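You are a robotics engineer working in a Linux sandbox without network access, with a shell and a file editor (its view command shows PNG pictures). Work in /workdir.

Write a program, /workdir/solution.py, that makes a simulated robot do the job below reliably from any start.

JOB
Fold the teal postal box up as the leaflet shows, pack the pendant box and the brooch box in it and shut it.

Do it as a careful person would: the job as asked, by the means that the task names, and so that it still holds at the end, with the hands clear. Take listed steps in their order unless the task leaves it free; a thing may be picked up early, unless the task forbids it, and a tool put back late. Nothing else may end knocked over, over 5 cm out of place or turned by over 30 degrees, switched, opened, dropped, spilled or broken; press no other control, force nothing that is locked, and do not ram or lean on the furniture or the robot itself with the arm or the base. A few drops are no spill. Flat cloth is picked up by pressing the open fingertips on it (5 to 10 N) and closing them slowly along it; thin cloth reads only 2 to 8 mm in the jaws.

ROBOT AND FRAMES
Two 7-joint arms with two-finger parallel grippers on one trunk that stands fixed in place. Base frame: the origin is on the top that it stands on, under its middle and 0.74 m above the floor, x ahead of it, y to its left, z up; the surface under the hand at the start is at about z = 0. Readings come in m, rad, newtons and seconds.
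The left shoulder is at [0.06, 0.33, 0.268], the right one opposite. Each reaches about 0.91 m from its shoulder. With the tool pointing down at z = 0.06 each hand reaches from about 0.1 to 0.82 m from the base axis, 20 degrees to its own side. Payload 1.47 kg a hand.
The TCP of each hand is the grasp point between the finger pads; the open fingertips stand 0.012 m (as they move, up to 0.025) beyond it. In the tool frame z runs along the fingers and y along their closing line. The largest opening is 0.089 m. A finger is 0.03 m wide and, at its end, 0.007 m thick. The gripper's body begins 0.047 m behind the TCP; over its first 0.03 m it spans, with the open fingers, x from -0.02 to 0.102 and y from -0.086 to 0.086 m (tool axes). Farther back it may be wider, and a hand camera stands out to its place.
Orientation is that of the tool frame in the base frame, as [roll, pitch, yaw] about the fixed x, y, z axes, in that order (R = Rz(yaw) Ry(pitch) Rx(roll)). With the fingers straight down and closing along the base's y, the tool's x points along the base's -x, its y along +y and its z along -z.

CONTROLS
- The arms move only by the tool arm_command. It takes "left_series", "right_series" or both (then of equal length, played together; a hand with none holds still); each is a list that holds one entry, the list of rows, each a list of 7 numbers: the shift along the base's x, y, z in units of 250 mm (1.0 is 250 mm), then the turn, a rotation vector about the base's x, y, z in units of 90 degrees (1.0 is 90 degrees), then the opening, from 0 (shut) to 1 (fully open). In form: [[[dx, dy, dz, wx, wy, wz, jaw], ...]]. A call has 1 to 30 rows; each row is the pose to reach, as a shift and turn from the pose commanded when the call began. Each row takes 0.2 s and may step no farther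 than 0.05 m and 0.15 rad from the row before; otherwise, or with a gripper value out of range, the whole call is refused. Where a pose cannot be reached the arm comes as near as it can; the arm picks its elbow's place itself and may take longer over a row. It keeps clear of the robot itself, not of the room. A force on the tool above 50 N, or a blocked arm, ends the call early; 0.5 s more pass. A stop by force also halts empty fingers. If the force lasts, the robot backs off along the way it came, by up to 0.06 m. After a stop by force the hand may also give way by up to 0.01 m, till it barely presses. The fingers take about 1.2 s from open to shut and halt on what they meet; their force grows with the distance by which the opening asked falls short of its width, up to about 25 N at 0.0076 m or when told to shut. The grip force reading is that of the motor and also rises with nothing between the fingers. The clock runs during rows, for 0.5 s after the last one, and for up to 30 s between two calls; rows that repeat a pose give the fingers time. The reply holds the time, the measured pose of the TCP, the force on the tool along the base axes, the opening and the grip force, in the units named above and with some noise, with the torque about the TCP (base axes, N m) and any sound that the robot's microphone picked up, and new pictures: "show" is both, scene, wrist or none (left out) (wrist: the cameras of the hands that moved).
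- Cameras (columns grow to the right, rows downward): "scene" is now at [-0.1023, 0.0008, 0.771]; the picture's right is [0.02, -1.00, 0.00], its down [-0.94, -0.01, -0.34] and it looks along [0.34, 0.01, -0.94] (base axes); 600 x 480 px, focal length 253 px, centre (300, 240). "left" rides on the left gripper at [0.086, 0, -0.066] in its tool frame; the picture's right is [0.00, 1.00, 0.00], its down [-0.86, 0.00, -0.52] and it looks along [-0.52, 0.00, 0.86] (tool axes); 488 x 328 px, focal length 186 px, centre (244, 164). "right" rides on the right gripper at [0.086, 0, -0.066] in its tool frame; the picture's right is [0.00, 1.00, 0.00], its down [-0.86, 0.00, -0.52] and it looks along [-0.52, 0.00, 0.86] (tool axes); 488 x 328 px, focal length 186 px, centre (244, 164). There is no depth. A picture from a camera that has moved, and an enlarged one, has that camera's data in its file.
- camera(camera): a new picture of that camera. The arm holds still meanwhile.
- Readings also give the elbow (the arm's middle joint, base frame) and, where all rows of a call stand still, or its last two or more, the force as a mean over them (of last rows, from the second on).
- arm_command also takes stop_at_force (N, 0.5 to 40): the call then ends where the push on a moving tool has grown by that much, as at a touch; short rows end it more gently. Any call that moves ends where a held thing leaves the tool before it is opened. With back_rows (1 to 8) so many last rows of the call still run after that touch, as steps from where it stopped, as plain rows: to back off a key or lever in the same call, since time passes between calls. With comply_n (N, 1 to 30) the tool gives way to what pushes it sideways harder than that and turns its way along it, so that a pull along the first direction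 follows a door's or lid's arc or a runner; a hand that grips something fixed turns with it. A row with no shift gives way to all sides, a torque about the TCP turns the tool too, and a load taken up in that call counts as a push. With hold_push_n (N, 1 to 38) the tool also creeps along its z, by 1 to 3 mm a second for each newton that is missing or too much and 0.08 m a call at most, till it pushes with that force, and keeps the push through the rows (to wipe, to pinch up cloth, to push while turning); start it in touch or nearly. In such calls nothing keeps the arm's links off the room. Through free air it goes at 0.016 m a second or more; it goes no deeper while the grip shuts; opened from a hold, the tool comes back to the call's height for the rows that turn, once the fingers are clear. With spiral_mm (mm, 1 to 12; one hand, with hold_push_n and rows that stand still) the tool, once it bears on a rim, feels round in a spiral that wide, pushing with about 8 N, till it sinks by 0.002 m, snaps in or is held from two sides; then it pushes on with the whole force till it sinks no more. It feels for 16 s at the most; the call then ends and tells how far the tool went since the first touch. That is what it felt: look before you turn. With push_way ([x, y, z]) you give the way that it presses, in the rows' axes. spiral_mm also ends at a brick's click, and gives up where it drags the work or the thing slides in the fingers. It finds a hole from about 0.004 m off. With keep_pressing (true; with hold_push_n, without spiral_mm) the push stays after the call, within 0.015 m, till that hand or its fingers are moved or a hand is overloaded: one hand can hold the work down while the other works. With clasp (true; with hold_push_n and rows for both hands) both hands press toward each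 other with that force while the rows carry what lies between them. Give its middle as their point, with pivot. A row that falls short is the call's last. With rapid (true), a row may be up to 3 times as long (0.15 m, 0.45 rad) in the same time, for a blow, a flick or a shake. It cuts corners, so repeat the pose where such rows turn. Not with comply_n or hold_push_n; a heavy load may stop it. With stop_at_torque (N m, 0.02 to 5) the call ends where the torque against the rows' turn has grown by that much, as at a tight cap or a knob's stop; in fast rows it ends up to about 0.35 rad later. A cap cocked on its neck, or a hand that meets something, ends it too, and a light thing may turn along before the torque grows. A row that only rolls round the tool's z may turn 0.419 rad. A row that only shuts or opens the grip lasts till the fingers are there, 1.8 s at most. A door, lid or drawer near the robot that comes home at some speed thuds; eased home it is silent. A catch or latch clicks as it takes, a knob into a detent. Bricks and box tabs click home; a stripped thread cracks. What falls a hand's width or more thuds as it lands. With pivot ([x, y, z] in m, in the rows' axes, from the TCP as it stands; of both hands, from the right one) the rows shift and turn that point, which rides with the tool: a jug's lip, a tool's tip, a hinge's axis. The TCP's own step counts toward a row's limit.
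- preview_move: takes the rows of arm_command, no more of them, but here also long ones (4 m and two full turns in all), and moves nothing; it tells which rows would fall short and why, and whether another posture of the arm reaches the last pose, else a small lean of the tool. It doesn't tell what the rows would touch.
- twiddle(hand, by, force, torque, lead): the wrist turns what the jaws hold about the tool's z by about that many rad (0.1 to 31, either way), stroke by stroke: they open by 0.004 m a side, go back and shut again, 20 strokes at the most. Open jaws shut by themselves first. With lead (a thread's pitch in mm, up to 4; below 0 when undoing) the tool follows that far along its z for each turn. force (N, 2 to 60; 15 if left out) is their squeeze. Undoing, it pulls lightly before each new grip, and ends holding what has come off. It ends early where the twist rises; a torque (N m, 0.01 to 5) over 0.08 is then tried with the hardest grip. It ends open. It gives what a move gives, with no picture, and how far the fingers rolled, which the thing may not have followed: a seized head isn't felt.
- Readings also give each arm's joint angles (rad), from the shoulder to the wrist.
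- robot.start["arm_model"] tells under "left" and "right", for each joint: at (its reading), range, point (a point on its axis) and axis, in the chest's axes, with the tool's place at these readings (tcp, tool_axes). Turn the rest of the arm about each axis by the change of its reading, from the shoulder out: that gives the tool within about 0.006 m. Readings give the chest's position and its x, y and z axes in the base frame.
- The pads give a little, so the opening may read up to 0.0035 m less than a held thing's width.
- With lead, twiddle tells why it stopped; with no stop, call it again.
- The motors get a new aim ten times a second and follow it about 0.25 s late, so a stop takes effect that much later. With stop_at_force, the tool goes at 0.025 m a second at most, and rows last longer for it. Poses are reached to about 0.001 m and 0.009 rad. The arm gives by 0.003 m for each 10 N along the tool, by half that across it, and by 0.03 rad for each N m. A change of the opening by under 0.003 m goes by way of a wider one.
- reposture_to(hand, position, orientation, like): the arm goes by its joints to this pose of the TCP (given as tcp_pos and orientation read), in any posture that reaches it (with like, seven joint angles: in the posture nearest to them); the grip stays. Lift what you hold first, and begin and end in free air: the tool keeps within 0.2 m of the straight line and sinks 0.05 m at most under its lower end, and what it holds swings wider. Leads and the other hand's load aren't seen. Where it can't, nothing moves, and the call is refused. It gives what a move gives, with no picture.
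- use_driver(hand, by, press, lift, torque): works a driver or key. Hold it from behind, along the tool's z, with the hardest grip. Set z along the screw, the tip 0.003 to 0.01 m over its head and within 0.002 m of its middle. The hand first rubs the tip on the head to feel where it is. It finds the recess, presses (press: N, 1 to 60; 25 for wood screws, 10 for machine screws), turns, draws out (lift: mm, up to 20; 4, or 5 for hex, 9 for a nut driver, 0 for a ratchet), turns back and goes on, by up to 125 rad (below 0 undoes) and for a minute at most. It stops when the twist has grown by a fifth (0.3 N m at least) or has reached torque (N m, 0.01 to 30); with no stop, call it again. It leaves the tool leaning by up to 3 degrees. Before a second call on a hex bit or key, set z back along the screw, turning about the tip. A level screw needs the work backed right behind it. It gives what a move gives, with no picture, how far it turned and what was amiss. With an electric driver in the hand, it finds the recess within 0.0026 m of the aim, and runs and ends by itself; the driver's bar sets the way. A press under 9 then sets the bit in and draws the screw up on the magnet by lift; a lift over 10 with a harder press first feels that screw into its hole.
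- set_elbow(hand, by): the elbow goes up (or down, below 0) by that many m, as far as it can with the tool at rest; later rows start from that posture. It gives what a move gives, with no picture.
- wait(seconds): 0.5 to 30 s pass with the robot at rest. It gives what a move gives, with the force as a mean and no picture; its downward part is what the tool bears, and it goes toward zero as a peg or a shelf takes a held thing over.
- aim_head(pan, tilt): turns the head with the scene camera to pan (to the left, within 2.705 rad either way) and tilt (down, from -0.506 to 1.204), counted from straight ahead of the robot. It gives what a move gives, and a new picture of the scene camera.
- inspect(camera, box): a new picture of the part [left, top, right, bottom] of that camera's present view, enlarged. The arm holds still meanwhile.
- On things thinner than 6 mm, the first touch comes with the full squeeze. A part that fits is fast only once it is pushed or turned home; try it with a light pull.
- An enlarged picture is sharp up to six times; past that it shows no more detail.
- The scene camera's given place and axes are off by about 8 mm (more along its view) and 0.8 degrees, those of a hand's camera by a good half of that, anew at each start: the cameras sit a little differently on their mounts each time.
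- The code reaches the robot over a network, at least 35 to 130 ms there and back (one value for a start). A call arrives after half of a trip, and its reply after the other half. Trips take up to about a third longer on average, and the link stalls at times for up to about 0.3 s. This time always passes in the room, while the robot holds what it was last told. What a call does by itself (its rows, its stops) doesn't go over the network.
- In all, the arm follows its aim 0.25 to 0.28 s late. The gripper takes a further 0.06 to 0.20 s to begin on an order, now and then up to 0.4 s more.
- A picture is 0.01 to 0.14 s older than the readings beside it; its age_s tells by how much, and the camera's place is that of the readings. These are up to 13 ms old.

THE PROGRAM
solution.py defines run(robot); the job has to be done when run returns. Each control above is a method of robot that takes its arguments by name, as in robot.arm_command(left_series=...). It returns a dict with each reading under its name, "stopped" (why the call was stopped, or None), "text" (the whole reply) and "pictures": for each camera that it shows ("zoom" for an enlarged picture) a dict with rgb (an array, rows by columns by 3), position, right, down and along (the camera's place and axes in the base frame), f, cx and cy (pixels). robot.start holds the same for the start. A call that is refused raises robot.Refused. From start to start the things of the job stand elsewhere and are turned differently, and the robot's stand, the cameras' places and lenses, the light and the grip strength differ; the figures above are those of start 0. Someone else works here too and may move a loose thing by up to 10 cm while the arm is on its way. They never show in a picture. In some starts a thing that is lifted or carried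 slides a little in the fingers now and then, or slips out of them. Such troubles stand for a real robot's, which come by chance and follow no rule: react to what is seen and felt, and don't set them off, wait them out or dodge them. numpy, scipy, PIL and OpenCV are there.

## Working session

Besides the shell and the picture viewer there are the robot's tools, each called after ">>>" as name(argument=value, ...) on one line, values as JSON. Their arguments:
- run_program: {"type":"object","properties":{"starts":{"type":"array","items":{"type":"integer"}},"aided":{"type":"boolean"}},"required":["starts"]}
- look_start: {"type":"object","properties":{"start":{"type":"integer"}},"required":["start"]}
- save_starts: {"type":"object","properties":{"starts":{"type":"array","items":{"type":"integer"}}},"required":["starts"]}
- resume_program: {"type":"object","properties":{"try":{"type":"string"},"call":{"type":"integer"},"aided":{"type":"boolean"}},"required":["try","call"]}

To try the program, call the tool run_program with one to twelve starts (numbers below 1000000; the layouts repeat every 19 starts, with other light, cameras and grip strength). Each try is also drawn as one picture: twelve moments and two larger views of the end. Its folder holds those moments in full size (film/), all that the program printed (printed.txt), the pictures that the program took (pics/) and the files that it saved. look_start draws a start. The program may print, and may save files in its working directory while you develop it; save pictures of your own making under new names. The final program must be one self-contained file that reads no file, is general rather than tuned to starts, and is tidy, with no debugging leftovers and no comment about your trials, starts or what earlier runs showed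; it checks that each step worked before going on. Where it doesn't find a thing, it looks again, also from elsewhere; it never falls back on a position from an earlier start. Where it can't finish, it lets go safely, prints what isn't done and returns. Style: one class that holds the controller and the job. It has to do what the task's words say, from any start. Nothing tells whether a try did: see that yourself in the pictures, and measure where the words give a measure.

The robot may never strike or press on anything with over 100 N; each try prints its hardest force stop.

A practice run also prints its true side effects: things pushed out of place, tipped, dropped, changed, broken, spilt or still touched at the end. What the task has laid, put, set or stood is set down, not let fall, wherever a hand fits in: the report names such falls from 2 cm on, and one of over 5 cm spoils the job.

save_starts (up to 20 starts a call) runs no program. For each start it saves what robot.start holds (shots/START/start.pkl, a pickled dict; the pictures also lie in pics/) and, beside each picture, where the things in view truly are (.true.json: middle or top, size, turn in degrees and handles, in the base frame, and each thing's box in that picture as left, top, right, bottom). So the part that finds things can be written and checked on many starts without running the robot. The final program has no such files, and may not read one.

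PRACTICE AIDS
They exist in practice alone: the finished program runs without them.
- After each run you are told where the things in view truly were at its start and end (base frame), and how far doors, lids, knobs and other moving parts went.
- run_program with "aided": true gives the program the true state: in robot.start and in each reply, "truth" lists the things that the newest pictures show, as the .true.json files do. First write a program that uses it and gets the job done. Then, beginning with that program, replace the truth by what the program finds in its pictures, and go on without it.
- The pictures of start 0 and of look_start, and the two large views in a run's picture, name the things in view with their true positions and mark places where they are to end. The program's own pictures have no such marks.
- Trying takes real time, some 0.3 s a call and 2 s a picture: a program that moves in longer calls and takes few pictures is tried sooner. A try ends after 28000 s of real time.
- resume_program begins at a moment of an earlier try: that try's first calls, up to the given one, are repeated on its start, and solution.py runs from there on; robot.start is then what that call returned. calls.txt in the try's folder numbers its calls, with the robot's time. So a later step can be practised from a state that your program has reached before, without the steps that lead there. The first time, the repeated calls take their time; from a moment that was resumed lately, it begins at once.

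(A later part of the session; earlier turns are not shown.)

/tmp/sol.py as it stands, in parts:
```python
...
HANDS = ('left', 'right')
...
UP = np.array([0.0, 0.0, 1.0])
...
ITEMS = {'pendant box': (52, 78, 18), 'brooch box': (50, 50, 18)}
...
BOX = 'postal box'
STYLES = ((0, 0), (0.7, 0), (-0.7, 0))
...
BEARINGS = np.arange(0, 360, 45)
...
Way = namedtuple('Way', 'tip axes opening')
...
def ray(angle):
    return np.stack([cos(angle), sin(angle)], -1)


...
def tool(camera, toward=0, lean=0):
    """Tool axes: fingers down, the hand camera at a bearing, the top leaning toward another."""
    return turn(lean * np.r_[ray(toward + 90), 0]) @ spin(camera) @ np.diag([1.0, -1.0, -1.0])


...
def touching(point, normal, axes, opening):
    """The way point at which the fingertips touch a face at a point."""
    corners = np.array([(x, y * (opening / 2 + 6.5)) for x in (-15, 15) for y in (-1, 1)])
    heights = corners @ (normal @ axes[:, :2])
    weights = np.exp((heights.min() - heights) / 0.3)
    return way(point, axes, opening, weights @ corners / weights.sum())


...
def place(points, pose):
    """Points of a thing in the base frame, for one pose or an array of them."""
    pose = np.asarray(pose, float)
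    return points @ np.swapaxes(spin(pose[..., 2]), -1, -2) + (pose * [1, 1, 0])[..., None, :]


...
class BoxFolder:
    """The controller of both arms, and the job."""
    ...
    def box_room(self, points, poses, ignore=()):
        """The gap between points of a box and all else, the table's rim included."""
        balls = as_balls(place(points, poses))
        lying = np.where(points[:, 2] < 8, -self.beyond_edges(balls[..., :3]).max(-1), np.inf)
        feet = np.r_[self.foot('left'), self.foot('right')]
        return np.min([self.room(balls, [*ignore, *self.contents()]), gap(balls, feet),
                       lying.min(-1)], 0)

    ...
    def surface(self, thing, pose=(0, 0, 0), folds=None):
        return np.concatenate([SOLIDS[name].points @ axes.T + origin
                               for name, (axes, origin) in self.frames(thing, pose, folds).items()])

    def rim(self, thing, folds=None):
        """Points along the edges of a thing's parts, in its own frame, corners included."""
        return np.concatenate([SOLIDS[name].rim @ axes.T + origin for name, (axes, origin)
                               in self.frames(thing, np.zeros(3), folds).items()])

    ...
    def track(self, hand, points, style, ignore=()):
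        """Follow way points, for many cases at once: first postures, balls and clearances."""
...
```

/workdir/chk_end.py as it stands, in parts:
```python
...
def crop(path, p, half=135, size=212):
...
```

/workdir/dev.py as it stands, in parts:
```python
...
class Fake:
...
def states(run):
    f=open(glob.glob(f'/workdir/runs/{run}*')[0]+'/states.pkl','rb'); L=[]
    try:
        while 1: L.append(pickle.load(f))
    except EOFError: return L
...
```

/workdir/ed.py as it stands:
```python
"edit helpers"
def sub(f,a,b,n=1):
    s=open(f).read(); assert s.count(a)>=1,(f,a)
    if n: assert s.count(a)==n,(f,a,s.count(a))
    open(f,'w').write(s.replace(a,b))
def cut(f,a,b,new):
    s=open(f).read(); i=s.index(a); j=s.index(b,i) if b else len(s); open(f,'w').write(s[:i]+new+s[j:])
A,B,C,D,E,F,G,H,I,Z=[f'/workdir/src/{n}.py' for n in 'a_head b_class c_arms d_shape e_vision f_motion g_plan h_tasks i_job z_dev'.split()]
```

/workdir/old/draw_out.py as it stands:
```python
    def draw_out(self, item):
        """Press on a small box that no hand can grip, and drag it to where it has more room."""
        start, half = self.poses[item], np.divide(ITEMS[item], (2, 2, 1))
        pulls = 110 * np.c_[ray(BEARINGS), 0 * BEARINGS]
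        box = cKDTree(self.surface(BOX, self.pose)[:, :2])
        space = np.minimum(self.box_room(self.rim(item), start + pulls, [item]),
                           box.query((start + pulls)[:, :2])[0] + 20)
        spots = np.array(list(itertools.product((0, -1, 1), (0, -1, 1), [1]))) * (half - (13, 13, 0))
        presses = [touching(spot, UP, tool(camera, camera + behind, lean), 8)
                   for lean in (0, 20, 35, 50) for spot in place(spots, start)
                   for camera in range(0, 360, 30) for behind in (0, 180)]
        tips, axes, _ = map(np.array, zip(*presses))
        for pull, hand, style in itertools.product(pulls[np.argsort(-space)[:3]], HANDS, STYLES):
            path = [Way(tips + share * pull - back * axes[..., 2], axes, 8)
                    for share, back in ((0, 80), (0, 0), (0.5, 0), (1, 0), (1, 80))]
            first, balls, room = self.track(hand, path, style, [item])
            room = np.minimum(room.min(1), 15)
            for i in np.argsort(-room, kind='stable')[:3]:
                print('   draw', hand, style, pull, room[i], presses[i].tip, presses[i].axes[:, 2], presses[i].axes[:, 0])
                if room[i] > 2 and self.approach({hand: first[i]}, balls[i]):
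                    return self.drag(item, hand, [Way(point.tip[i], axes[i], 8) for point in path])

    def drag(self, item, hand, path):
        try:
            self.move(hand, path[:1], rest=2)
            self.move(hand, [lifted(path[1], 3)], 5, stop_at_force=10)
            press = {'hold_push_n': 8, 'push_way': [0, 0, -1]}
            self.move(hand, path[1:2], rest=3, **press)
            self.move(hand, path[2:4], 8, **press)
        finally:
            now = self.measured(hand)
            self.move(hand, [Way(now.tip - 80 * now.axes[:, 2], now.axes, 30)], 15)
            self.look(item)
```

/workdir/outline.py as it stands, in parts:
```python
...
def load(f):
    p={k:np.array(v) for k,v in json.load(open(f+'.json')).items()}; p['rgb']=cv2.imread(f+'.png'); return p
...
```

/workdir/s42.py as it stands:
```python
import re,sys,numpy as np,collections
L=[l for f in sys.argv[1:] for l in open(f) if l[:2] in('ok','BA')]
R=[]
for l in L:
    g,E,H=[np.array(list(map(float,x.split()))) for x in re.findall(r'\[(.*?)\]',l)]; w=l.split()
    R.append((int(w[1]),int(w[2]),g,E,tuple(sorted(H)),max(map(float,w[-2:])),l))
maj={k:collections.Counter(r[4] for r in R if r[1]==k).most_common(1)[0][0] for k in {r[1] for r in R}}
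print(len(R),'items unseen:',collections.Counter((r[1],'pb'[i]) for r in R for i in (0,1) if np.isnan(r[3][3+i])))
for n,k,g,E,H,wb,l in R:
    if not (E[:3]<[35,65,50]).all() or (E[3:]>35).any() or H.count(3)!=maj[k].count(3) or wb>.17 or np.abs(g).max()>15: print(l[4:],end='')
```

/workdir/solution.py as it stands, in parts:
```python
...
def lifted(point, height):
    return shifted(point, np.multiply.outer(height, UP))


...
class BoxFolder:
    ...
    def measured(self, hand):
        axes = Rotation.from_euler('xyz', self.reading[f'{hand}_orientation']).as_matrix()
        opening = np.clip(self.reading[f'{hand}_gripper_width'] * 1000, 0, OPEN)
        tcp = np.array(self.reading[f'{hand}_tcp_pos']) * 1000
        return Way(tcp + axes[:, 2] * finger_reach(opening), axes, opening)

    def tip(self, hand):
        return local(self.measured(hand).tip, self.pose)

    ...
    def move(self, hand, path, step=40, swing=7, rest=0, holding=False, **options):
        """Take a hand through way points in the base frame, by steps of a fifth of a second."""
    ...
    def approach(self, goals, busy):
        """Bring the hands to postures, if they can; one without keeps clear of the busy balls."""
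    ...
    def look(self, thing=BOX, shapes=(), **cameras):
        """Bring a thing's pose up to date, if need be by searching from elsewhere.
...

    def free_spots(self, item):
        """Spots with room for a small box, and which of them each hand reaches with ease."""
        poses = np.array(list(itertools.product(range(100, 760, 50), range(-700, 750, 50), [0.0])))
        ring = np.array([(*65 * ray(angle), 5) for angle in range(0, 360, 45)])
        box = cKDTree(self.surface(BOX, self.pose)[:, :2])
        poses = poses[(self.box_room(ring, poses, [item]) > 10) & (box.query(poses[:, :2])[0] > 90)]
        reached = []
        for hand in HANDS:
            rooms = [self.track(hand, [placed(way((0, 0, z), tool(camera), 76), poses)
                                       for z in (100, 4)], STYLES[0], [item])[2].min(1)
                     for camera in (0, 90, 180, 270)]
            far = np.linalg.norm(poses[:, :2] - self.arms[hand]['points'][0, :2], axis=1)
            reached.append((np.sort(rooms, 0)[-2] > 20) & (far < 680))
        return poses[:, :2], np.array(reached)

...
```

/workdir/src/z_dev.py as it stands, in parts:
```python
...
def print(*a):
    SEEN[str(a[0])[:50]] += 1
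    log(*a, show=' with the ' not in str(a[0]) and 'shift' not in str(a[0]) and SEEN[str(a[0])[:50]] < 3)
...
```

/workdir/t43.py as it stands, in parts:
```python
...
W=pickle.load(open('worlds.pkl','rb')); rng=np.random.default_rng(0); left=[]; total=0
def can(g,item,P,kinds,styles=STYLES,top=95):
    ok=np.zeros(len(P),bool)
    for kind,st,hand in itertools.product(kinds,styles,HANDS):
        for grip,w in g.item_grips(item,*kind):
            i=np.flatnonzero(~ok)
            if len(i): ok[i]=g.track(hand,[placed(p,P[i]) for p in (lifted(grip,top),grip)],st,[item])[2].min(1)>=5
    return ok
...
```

```bash
cd /workdir && export OMP_NUM_THREADS=1 && sed -i 's/for c,r in (((0,0),50),(g.arms\[.left.\]\[.points.\]\[0,:2\],55),(g.arms\[.right.\]\[.points.\]\[0,:2\],55)): free&=np.linalg.norm(pts-c,axis=-1).min(1)>r/for c in ((0,0),(60,330),(60,-330)): free\&=np.linalg.norm(P[:,:2]-c,axis=-1)>50/' t43.py && grep -n "for c in" t43.py && python t43.py | tail -1 && cat > t46.py <<'EOF'
from t43 import *
H=pickle.load(open('hard.pkl','rb'))
C=[(n,it,p) for n,it,P,w in H for p in P]; C=[C[i] for i in rng.permutation(len(C))[:70]]+[(1,'pendant box',np.array((7,-259,-49.))),(7,'pendant box',np.array((75,-271,-75.)))]
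def drawable(self,item):
    start, half = self.poses[item], np.divide(ITEMS[item], (2, 2, 1))
    pulls = 90 * np.c_[ray(BEARINGS), 0 * BEARINGS]
    box = cKDTree(self.surface(BOX, self.pose)[:, :2])
    space = np.minimum(self.box_room(self.rim(item), start + pulls, [item]), box.query((start + pulls)[:, :2])[0] + 20)
    spots = np.array(list(itertools.product((0, -1, 1), (0, -1, 1), [1]))) * (half - (12, 12, 0))
    K=[(lean,spot,camera,behind) for lean in (0, 20, 35, 50) for spot in place(spots, start) for camera in range(0, 360, 30) for behind in (0, 180)]
    presses = [touching(spot, UP, tool(camera, camera + behind, lean), 8) for lean,spot,camera,behind in K]
    tips, axes, _ = map(np.array, zip(*presses))
    for pull, hand, style in itertools.product(pulls[np.argsort(-space)[:3]], HANDS, STYLES):
        path = [Way(tips + share * pull - back * axes[..., 2], axes, 8) for share, back in ((0, 80), (0, 0), (0.5, 0), (1, 0), (1, 80))]
        first, balls, room = self.track(hand, path, style, [item]); room = np.minimum(room.min(1), 15); i=room.argmax()
        if room[i]>2: return hand[0],style[0],K[i][0],int(room[i])
R=[]
for n,item,p in C:
    g=BoxFolder(Fake(n)); g.__dict__.update(pickle.loads(pickle.dumps(W[n]))); g.poses[item]=p
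    kinds=[(l,lw,ITEMS[item][1-lw]/2-ins) for l,lw,ins in ((25,1,5),(40,1,5),(25,0,0),(40,0,0))]
    e=can(g,item,p[None],kinds)[0]; d=drawable(g,item)
    r=min(np.hypot(p[0]-60,abs(p[1])-330),np.hypot(p[0],p[1])); R.append((e,d is not None))
    if not e: print(n,item[0],p.round(),'r%d'%r,d)
R=np.array(R); print('edge',R[:,0].mean(),'draw',R[:,1].mean(),'either',R.any(1).mean())
EOF
time python t46.py
```

```text
19:        for c in ((0,0),(60,330),(60,-330)): free&=np.linalg.norm(P[:,:2]-c,axis=-1)>50
overall 0.0989875644358375
2 p [ 73. 271. -93.] r60 None
3 b [ 42.  59. 105.] r72 ('l', 0, 50, 15)
1 p [  65. -253.  -65.] r77 ('r', 0, 50, 13)
1 p [  53. -258.  -46.] r72 ('r', 0, 50, 5)
13 b [ 80. 281. -88.] r53 None
13 b [  67.  269. -103.] r61 None
10 b [131. 275. 102.] r90 ('l', 0, 50, 15)
16 p [ 83. 272. 169.] r61 ('l', 0, 50, 2)
10 b [107. 301.  84.] r54 None
2 b [ 104. -303.   44.] r51 None
5 b [  77. -254.  103.] r77 ('r', 0, 50, 5)
17 b [136. 354.  45.] r79 ('l', 0, 50, 7)
2 b [ 118. -288.   50.] r71 None
13 b [ 116.  294. -101.] r66 None
4 b [ 34. 285.  37.] r52 None
14 b [ 37. -34. -95.] r50 None
4 b [107. 278.  69.] r69 None
4 b [ 32. 269.  56.] r66 None
13 b [119. 268. -98.] r85 ('l', 0, 50, 13)
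4 b [ 72. 250.  72.] r80 ('l', 0, 50, 4)
0 b [ 116. -275.  -96.] r78 ('r', 0, 50, 7)
2 p [101. 301. -58.] r50 None
2 p [ 56. 279. -81.] r51 None
14 b [ 42. -37. -56.] r55 ('l', 0, 50, 4)
5 b [ 109. -284.  107.] r67 None
13 b [  85.  258. -132.] r76 ('l', 0, 50, 4)
2 p [ 52. 253. -71.] r77 ('l', 0, 50, 7)
11 b [ 44. 266. 134.] r66 None
13 b [ 118.  270. -101.] r83 ('l', 0, 50, 11)
14 b [ 46. -30. -66.] r54 ('l', 0, 50, 5)
16 p [110. 317. 187.] r51 None
11 b [ 57. 276. 116.] r54 None
2 b [ 117. -311.   24.] r60 None
1 p [   7. -259.  -49.] r88 ('r', 0, 35, 8)
7 p [  75. -271.  -75.] r60 None
edge 0.5138888888888888 draw 0.6388888888888888 either 0.7361111111111112
real	0m48.954s
user	0m48.399s
sys	0m0.467s
```

```bash
cd /workdir && export OMP_NUM_THREADS=1 && cat > t47.py <<'EOF'
from dev import *
N=0
for d in sorted(glob.glob('runs/0[6-8]*')):
    run=d[5:]
    try: L=states(run)
    except Exception: continue
    if not L or L[0][0]['count']>3: continue
    N+=1
    for it in ('pendant box','brooch box'):
        seq=[np.array(k['truth'][it]['centre'])*1000 for k,*_ in L if k.get('truth') and it in k['truth']]
        for a,b in zip(seq,seq[1:]):
            r=min(np.hypot(b[0]-60,abs(b[1])-330),np.hypot(*b[:2]))
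            if 15<np.linalg.norm(a-b)<103 and r<135: print(run,it[0],a.round(),b.round(),'r%d'%r)
print(N)
EOF
python t47.py; python s42.py /tmp/e0.txt
```

```text
075_start26 p [ 167. -241.    9.] [  75. -270.    9.] r61
72
9 items unseen: Counter()
```

```bash
cd /workdir && python - <<'EOF'
from PIL import Image
a=Image.open('runs/075_start26/film.png'); b=Image.open('runs/090_start514/film.png')
o=Image.new('RGB',(900,400))
o.paste(a.crop((350,790,470,897)).resize((450,400),Image.BICUBIC),(0,0)); o.paste(b.crop((350,790,470,897)).resize((450,400),Image.BICUBIC),(450,0)); o.save('pics/a.png')
EOF
```

```text
(no output)
```

View /workdir/pics/a.png

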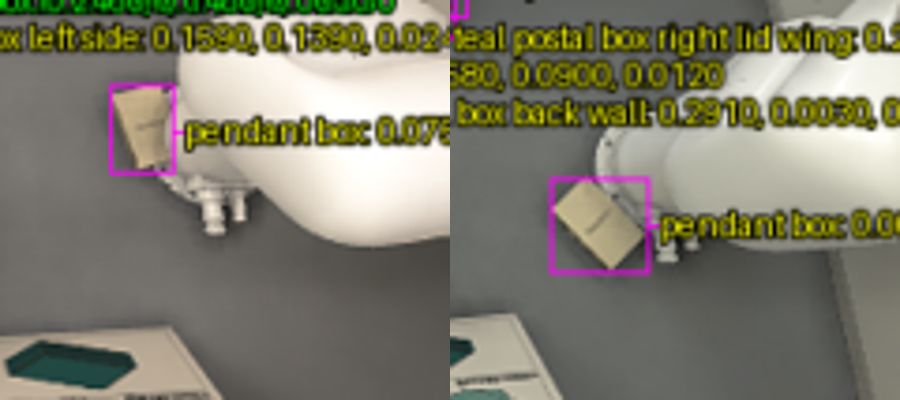

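```bash
cd /workdir && export OMP_NUM_THREADS=1 && tail -5 /tmp/e0.txt; pgrep -fa t42; cat exp_guard2.py | head -30; python - <<'EOF'
from ed import *
sub(I,"""    def free_spots(self, item):
""",'''    def draw_out(self, item):
        """Press on a small box that no hand can grip, and drag it to where it has more room."""
        start, half = self.poses[item], np.divide(ITEMS[item], (2, 2, 1))
        pulls = 90 * np.c_[ray(BEARINGS), 0 * BEARINGS]
        box = cKDTree(self.surface(BOX, self.pose)[:, :2])
        space = np.minimum(self.box_room(self.rim(item), start + pulls, [item]),
                           box.query((start + pulls)[:, :2])[0] + 20)
        spots = list(itertools.product((0, -1, 1), (0, -1, 1), [1])) * (half - (12, 12, 0))
        presses = [touching(spot, UP, tool(camera, camera + behind, lean), 8)
                   for lean in (0, 20, 35, 50) for spot in place(spots, start)
                   for camera in range(0, 360, 30) for behind in (0, 180)]
        tips, axes, _ = map(np.array, zip(*presses))
        for pull, hand, style in itertools.product(pulls[np.argsort(-space)[:3]], HANDS, STYLES):
            path = [Way(tips + share * pull - back * axes[..., 2], axes, 8)
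                    for share, back in ((0, 80), (0, 0), (0.5, 0), (1, 0), (1, 80))]
            first, balls, room = self.track(hand, path, style, [item])
            room = np.minimum(room.min(1), 15)
            for i in np.argsort(-room, kind='stable')[:3]:
                if room[i] > 2 and self.approach({hand: first[i]}, balls[i]):
                    return self.drag(item, hand, [Way(point.tip[i], axes[i], 8) for point in path])

    def drag(self, item, hand, path):
        try:
            self.move(hand, path[:1], rest=2)
            self.move(hand, [lifted(path[1], 3)], 5, stop_at_force=10)
            press = {'hold_push_n': 8, 'push_way': [0, 0, -1]}
            self.move(hand, path[1:2], rest=3, **press)
            self.move(hand, path[2:4], 8, **press)
        finally:
            now = self.measured(hand)
            self.move(hand, [Way(now.tip - 80 * now.axes[:, 2], now.axes, 30)], 15)
            self.look(item)

    def free_spots(self, item):
''')
EOF
cat > exp_draw.py <<'EOF'

import types
def true_pose(g,item):
    T={t['name']:t for c in ('scene',*HANDS) for t in g.robot.camera(camera=c).get('truth') or []}
    return np.r_[np.array(T[item]['centre'])*1000,T[item]['yaw']] if item in T else None
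_drag=BoxFolder.drag
def drag(g,item,hand,path):
    builtins.print('drag',hand,path[1].tip,'z',path[1].axes[:,2]*10,'x',path[1].axes[:,0]*10,'pull',path[3].tip-path[1].tip,'true',true_pose(g,item),'est',g.poses[item])
    foot=g.arms[hand]['points'][0]*[1,1,0]; d=(foot-path[1].tip)*[1,1,0]; r=np.linalg.norm(d)
    if r<200:
        s=g.aim[hand]; rows=[[*((path[1].tip+d/r*k-s.tip)/250),0,0,0,.09] for k in (0,10,20,30,40,50)]
        builtins.print('r',r,g.robot.preview_move(**{hand+'_series':[np.array(rows).tolist()]})['text'][:500])
    _drag(g,item,hand,path); builtins.print('after',true_pose(g,item),g.poses[item])
BoxFolder.drag=drag
def experiment(g):
    for _ in range(2):
        try: g.draw_out('pendant box')
        except Setback as e: print(e)
EOF
cat > mkexp2.py <<'EOF'
"mkexp2.py LAYOUT EXPFILE x y yaw: src + world of LAYOUT with the pendant there"
from dev import *
n=int(sys.argv[1]); W=pickle.load(open('worlds.pkl','rb'))[n]; W['poses']['pendant box']=np.array(list(map(float,sys.argv[3:6])))
W={k:W[k] for k in ('table','edge_heights','leaflet','poses')}
src=''.join(open(f).read() for f in sorted(glob.glob('/workdir/src/*.py')))
open('/workdir/solution.py','w').write(src+f'''
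def run(robot):
    class R:
        start=dict(robot.start,**pickle.loads({pickle.dumps({k:Fake(n).start[k] for k in ('arm_model','chest position')})!r}))
        def __getattr__(s,k): return getattr(robot,k)
    g=BoxFolder(R()); g.__dict__.update(pickle.loads({pickle.dumps(W)!r}))
    experiment(g)
'''+open(sys.argv[2]).read())
EOF
python mkexp2.py 1 exp_draw.py 7 -259 -49
```

```text
Traceback (most recent call last):
  File "/workdir/t42.py", line 32, in <module>
    print('BAD' if bad else 'ok',n,n%19,'a%d'%a,np.round(g.greys['scene'][0]*100-cast*100),'box,table,leaf,p,b',np.round(E),g.edge_heights//1000,'s%.2f'%sc,'wb %.2f %.2f'%tuple(wb),flush=True)
                                                         ~~~~~~~^^^^^^^^^
KeyError: 'scene'


def run(robot):
    import pickle
    g = BoxFolder(robot); g.dev = lambda *a: None
    rng = np.random.default_rng(1); data = []; shown = 0
    g.rest()
    for k in range(150):
        h = 'right'; own = k % 3 == 2
        base = g.arms[h if own else 'left']['points'][0] * [1, 1, 0]
        bearing = rng.uniform(-10, 110) if own else rng.uniform(-100, -20)
        d = np.r_[ray(bearing), 0]
        cam = rng.uniform(0, 360); lean = rng.choice([0, 0, 25, 42]); toward = cam if cos(cam - bearing) > 0 else cam + 180
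        ax = tool(cam, toward, lean)
        far = np.arange(290, 50, -8.)
        P = Way(base + far[:, None] * d + 10 * UP, np.repeat(ax[None], len(far), 0), 76)
        P0 = Way(P.tip[:1] + 60 * UP, P.axes[:1], 76)
        q, ok = g.posture(h, P0)
        if not ok[0] or g.joint_room(h, q)[0] < 0.2 or g.airspace(h, q, g.balls_now('left'))[0] < 10: continue
        try:
            if not g.travel((h, q[0])): continue
            g.set_jaws(h, 76)
        except Setback as e: print(e); continue
        start = g.aim[h]
        rows = [[*((t - start.tip) / 250), 0, 0, 0, 76 / 89] for t in P.tip]
        r = robot.preview_move(**{h + '_series': [rows]})
        if shown < 2: print(r['text'][:900]); shown += 1
        data.append((own, g.joints(h), g.joints('left'), tuple(P), r['text']))
    pickle.dump(data, open('guard.pkl', 'wb'))
```

>>> resume_program(try="090_start514", call=62, aided=true)

```text
start 514: the program ran to its end; ended at 188 s after 49 calls; force stops 0; side effects: none; picture: runs/096_start514/film.png
truly, at the start (base frame, m): teal postal box middle [0.222, 0.034, 0.002], turned 86.0 degrees; pendant box middle [0.046, -0.183, 0.009], turned -55.0 degrees; teal postal box inside top [0.22, 0.034, 0.003], turned 86.0 degrees; brooch box middle [0.26, 0.249, 0.009], turned 34.0 degrees; teal postal box left front ear middle [0.304, -0.081, 0.002], turned to -0.0 degrees (shut 90.0, open 0.0); teal postal box inner wall middle [0.36, 0.025, 0.002], turned to -0.0 degrees (shut 90.0, open 0.0); teal postal box wall top middle [0.334, 0.026, 0.002], turned to -0.0 degrees (shut 90.0, open 0.0); teal postal box front wall middle [0.308, 0.028, 0.002], turned to -0.0 degrees (shut 90.0, open 0.0); teal postal box left side middle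 [0.214, -0.075, 0.002], turned to 0.0 degrees (shut 90.0, open 0.0); teal postal box right front ear middle [0.318, 0.137, 0.002], turned to -0.0 degrees (shut 90.0, open 0.0); teal postal box left back ear middle [0.129, -0.069, 0.002], turned to 0.0 degrees (shut 90.0, open 0.0); teal postal box right side middle [0.229, 0.143, 0.002], turned to 0.0 degrees (shut 90.0, open 0.0); teal postal box back wall middle [0.135, 0.04, 0.002], turned to -0.0 degrees (shut 90.0, open 0.0)
truly, at the end (base frame, m): teal postal box middle [0.222, 0.034, 0.002], turned 86.0 degrees; pendant box middle [0.071, -0.109, 0.009], turned -49.0 degrees; teal postal box inside top [0.22, 0.034, 0.003], turned 86.0 degrees; brooch box middle [0.26, 0.249, 0.009], turned 34.0 degrees; teal postal box inner wall middle [0.36, 0.025, 0.002], turned to -0.0 degrees (shut 90.0, open 0.0); teal postal box left front ear middle [0.304, -0.081, 0.002], turned to -0.0 degrees (shut 90.0, open 0.0); teal postal box wall top middle [0.334, 0.026, 0.002], turned to -0.0 degrees (shut 90.0, open 0.0); teal postal box right front ear middle [0.318, 0.137, 0.002], turned to -0.0 degrees (shut 90.0, open 0.0); teal postal box front wall middle [0.308, 0.028, 0.002], turned to -0.0 degrees (shut 90.0, open 0.0); teal postal box right side middle [0.229, 0.143, 0.002], turned to 0.0 degrees (shut 90.0, open 0.0); teal postal box left side middle [0.214, -0.075, 0.002], turned to 0.0 degrees (shut 90.0, open 0.0); teal postal box right back ear middle [0.143, 0.148, 0.002], turned to 0.0 degrees (shut 90.0, open 0.0)
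truly, parts that move: teal postal box left front ear turns from 90 (shut) to 0 (open) degrees: -0 at the start, -0 to -0 on the way, -0 at the end; teal postal box inner wall turns from 90 (shut) to 0 (open) degrees: -0 at the start, -0 to -0 on the way, -0 at the end; teal postal box wall top turns from 90 (shut) to 0 (open) degrees: -0 at the start, -0 to -0 on the way, -0 at the end; teal postal box front wall turns from 90 (shut) to 0 (open) degrees: -0 at the start, -0 to -0 on the way, -0 at the end; teal postal box left side turns from 90 (shut) to 0 (open) degrees: 0 at the start, 0 to 0 on the way, 0 at the end; teal postal box right front ear turns from 90 (shut) to 0 (open) degrees: -0 at the start, -0 to -0 on the way, -0 at the end; teal postal box left back ear turns from 90 (shut) to 0 (open) degrees: 0 at the start, 0 to 0 on the way, 0 at the end; teal postal box right side turns from 90 (shut) to 0 (open) degrees: 0 at the start, 0 to 0 on the way, 0 at the end
drag right [   9.8 -235.5   29.5] z [-6.6 -3.8 -6.4] x [ 5.6  3.2 -7.7] pull [ 0. 90.  0.] true [   7. -259.    9.  -49.] est [   7. -259.  -49.]
r 106.90831642061862 right hand would fall short: row 1, 2, 3, 4, 5, 6 (row 1: the arm would meet the robot's body; short by 0.059 m and 0.0 rad; no clear posture reaches the last pose from here)
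after [   9. -171.    9.  -49.] [   7.2 -181.2  -49.7]
drag left [  13.6 -163.7   23.1] z [-3.4  0.  -9.4] x [ 9.4  0.  -3.4] pull [63.6 63.6  0. ] true [   9. -171.    9.  -49.] est [   7.2 -181.2  -49.7]
after [  71. -109.    9.  -49.] [  60.8 -112.   -51.5]
```

```bash
cd /workdir && ls && ls src && wc -l src/*.py && cat mk2.sh && diff -r src old/src_089
```

```text
all20.sh
all23.sh
all27.sh
chk.py
chk_end.py
chk_leaf.py
dev.py
dims.py
ed.py
exp.py
exp_a.py
exp_all.py
exp_b.py
exp_close.py
exp_draw.py
exp_front.py
exp_guard.py
exp_guard2.py
exp_lid.py
exp_lock.py
exp_prev.py
exp_shut.py
gv.py
hack1.py
hard.pkl
kin.py
kin_test.py
lib0.py
lib1.py
lib2.py
locks.py
mk.sh
mk2.sh
mkexp.py
mkexp2.py
model.py
mosaic.py
old
outline.py
pic.py
pics
pv.py
runs
s42.py
shots
solution.py
src
start0
t1.py
t10.py
t11.py
t12.py
t13.py
t14.py
t15.py
t2.py
t20.py
t21.py
t22.py
t23.py
t24.py
t25.py
t26.py
t27.py
t28.py
t29.py
t3.py
t30.py
t31.py
t32.py
t33.py
t34.py
t35.py
t4.py
t40.py
t41.py
t42.py
t43.py
t44.py
t45.py
t46.py
t47.py
t5.py
t5b.py
t6.py
t7.py
t8.py
t9.py
tile.py
topview.py
vr.py
worlds.pkl
a_head.py
b_class.py
c_arms.py
d_shape.py
e_vision.py
f_motion.py
g_plan.py
h_tasks.py
i_job.py
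z_dev.py
   259 src/a_head.py
    40 src/b_class.py
   172 src/c_arms.py
    61 src/d_shape.py
   349 src/e_vision.py
   191 src/f_motion.py
   136 src/g_plan.py
   451 src/h_tasks.py
   459 src/i_job.py
   106 src/z_dev.py
  2224 total
cat src/*.py > solution.py
diff -r src/b_class.py old/src_089/b_class.py
10c10
<         self.greys = {}
---
>         self.greys = {camera: (np.zeros(2), 120) for camera in self.mounts}
diff -r src/e_vision.py old/src_089/e_vision.py
32,41d31
<     def balance(self, camera, tints, levels):
<         """The tint and the brightness that a camera gives the grey table top."""
<         grey, brightness = self.greys.get(camera, (np.zeros(2), 120))
<         for window in (0.2,) if camera in self.greys else (0.36, 0.28, 0.2):
<             plain = np.abs(tints - grey).max(-1) < window
<             if plain.sum() > 2000:
<                 grey, brightness = np.median(tints[plain], 0), np.median(levels[plain])
<                 self.greys[camera] = grey, brightness
<         return grey, brightness
< 
61,62c51,55
<         top = self.on_table(view) & ~hidden & (rgb.max(-1) < 255)
<         grey, brightness = self.balance(camera, tint[top], rgb[top, 1])
---
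>         plain = (np.abs(tint).max(-1) < 0.2) & ~hidden & (rgb.max(-1) < 255)
>         top = plain & self.on_table(view)
>         if top.sum() > 2000:
>             self.greys[camera] = np.median(tint[top], 0), np.median(rgb[top, 1])
>         grey, brightness = self.greys[camera]
diff -r src/i_job.py old/src_089/i_job.py
186,218d185
<     def draw_out(self, item):
<         """Press on a small box that no hand can grip, and drag it to where it has more room."""
<         start, half = self.poses[item], np.divide(ITEMS[item], (2, 2, 1))
<         pulls = 90 * np.c_[ray(BEARINGS), 0 * BEARINGS]
<         box = cKDTree(self.surface(BOX, self.pose)[:, :2])
<         space = np.minimum(self.box_room(self.rim(item), start + pulls, [item]),
<                            box.query((start + pulls)[:, :2])[0] + 20)
<         spots = list(itertools.product((0, -1, 1), (0, -1, 1), [1])) * (half - (12, 12, 0))
<         presses = [touching(spot, UP, tool(camera, camera + behind, lean), 8)
<                    for lean in (0, 20, 35, 50) for spot in place(spots, start)
<                    for camera in range(0, 360, 30) for behind in (0, 180)]
<         tips, axes, _ = map(np.array, zip(*presses))
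<         for pull, hand, style in itertools.product(pulls[np.argsort(-space)[:3]], HANDS, STYLES):
<             path = [Way(tips + share * pull - back * axes[..., 2], axes, 8)
<                     for share, back in ((0, 80), (0, 0), (0.5, 0), (1, 0), (1, 80))]
<             first, balls, room = self.track(hand, path, style, [item])
<             room = np.minimum(room.min(1), 15)
<             for i in np.argsort(-room, kind='stable')[:3]:
<                 if room[i] > 2 and self.approach({hand: first[i]}, balls[i]):
<                     return self.drag(item, hand, [Way(point.tip[i], axes[i], 8) for point in path])
< 
<     def drag(self, item, hand, path):
<         try:
<             self.move(hand, path[:1], rest=2)
<             self.move(hand, [lifted(path[1], 3)], 5, stop_at_force=10)
<             press = {'hold_push_n': 8, 'push_way': [0, 0, -1]}
<             self.move(hand, path[1:2], rest=3, **press)
<             self.move(hand, path[2:4], 8, **press)
<         finally:
<             now = self.measured(hand)
<             self.move(hand, [Way(now.tip - 80 * now.axes[:, 2], now.axes, 30)], 15)
<             self.look(item)
< 
```

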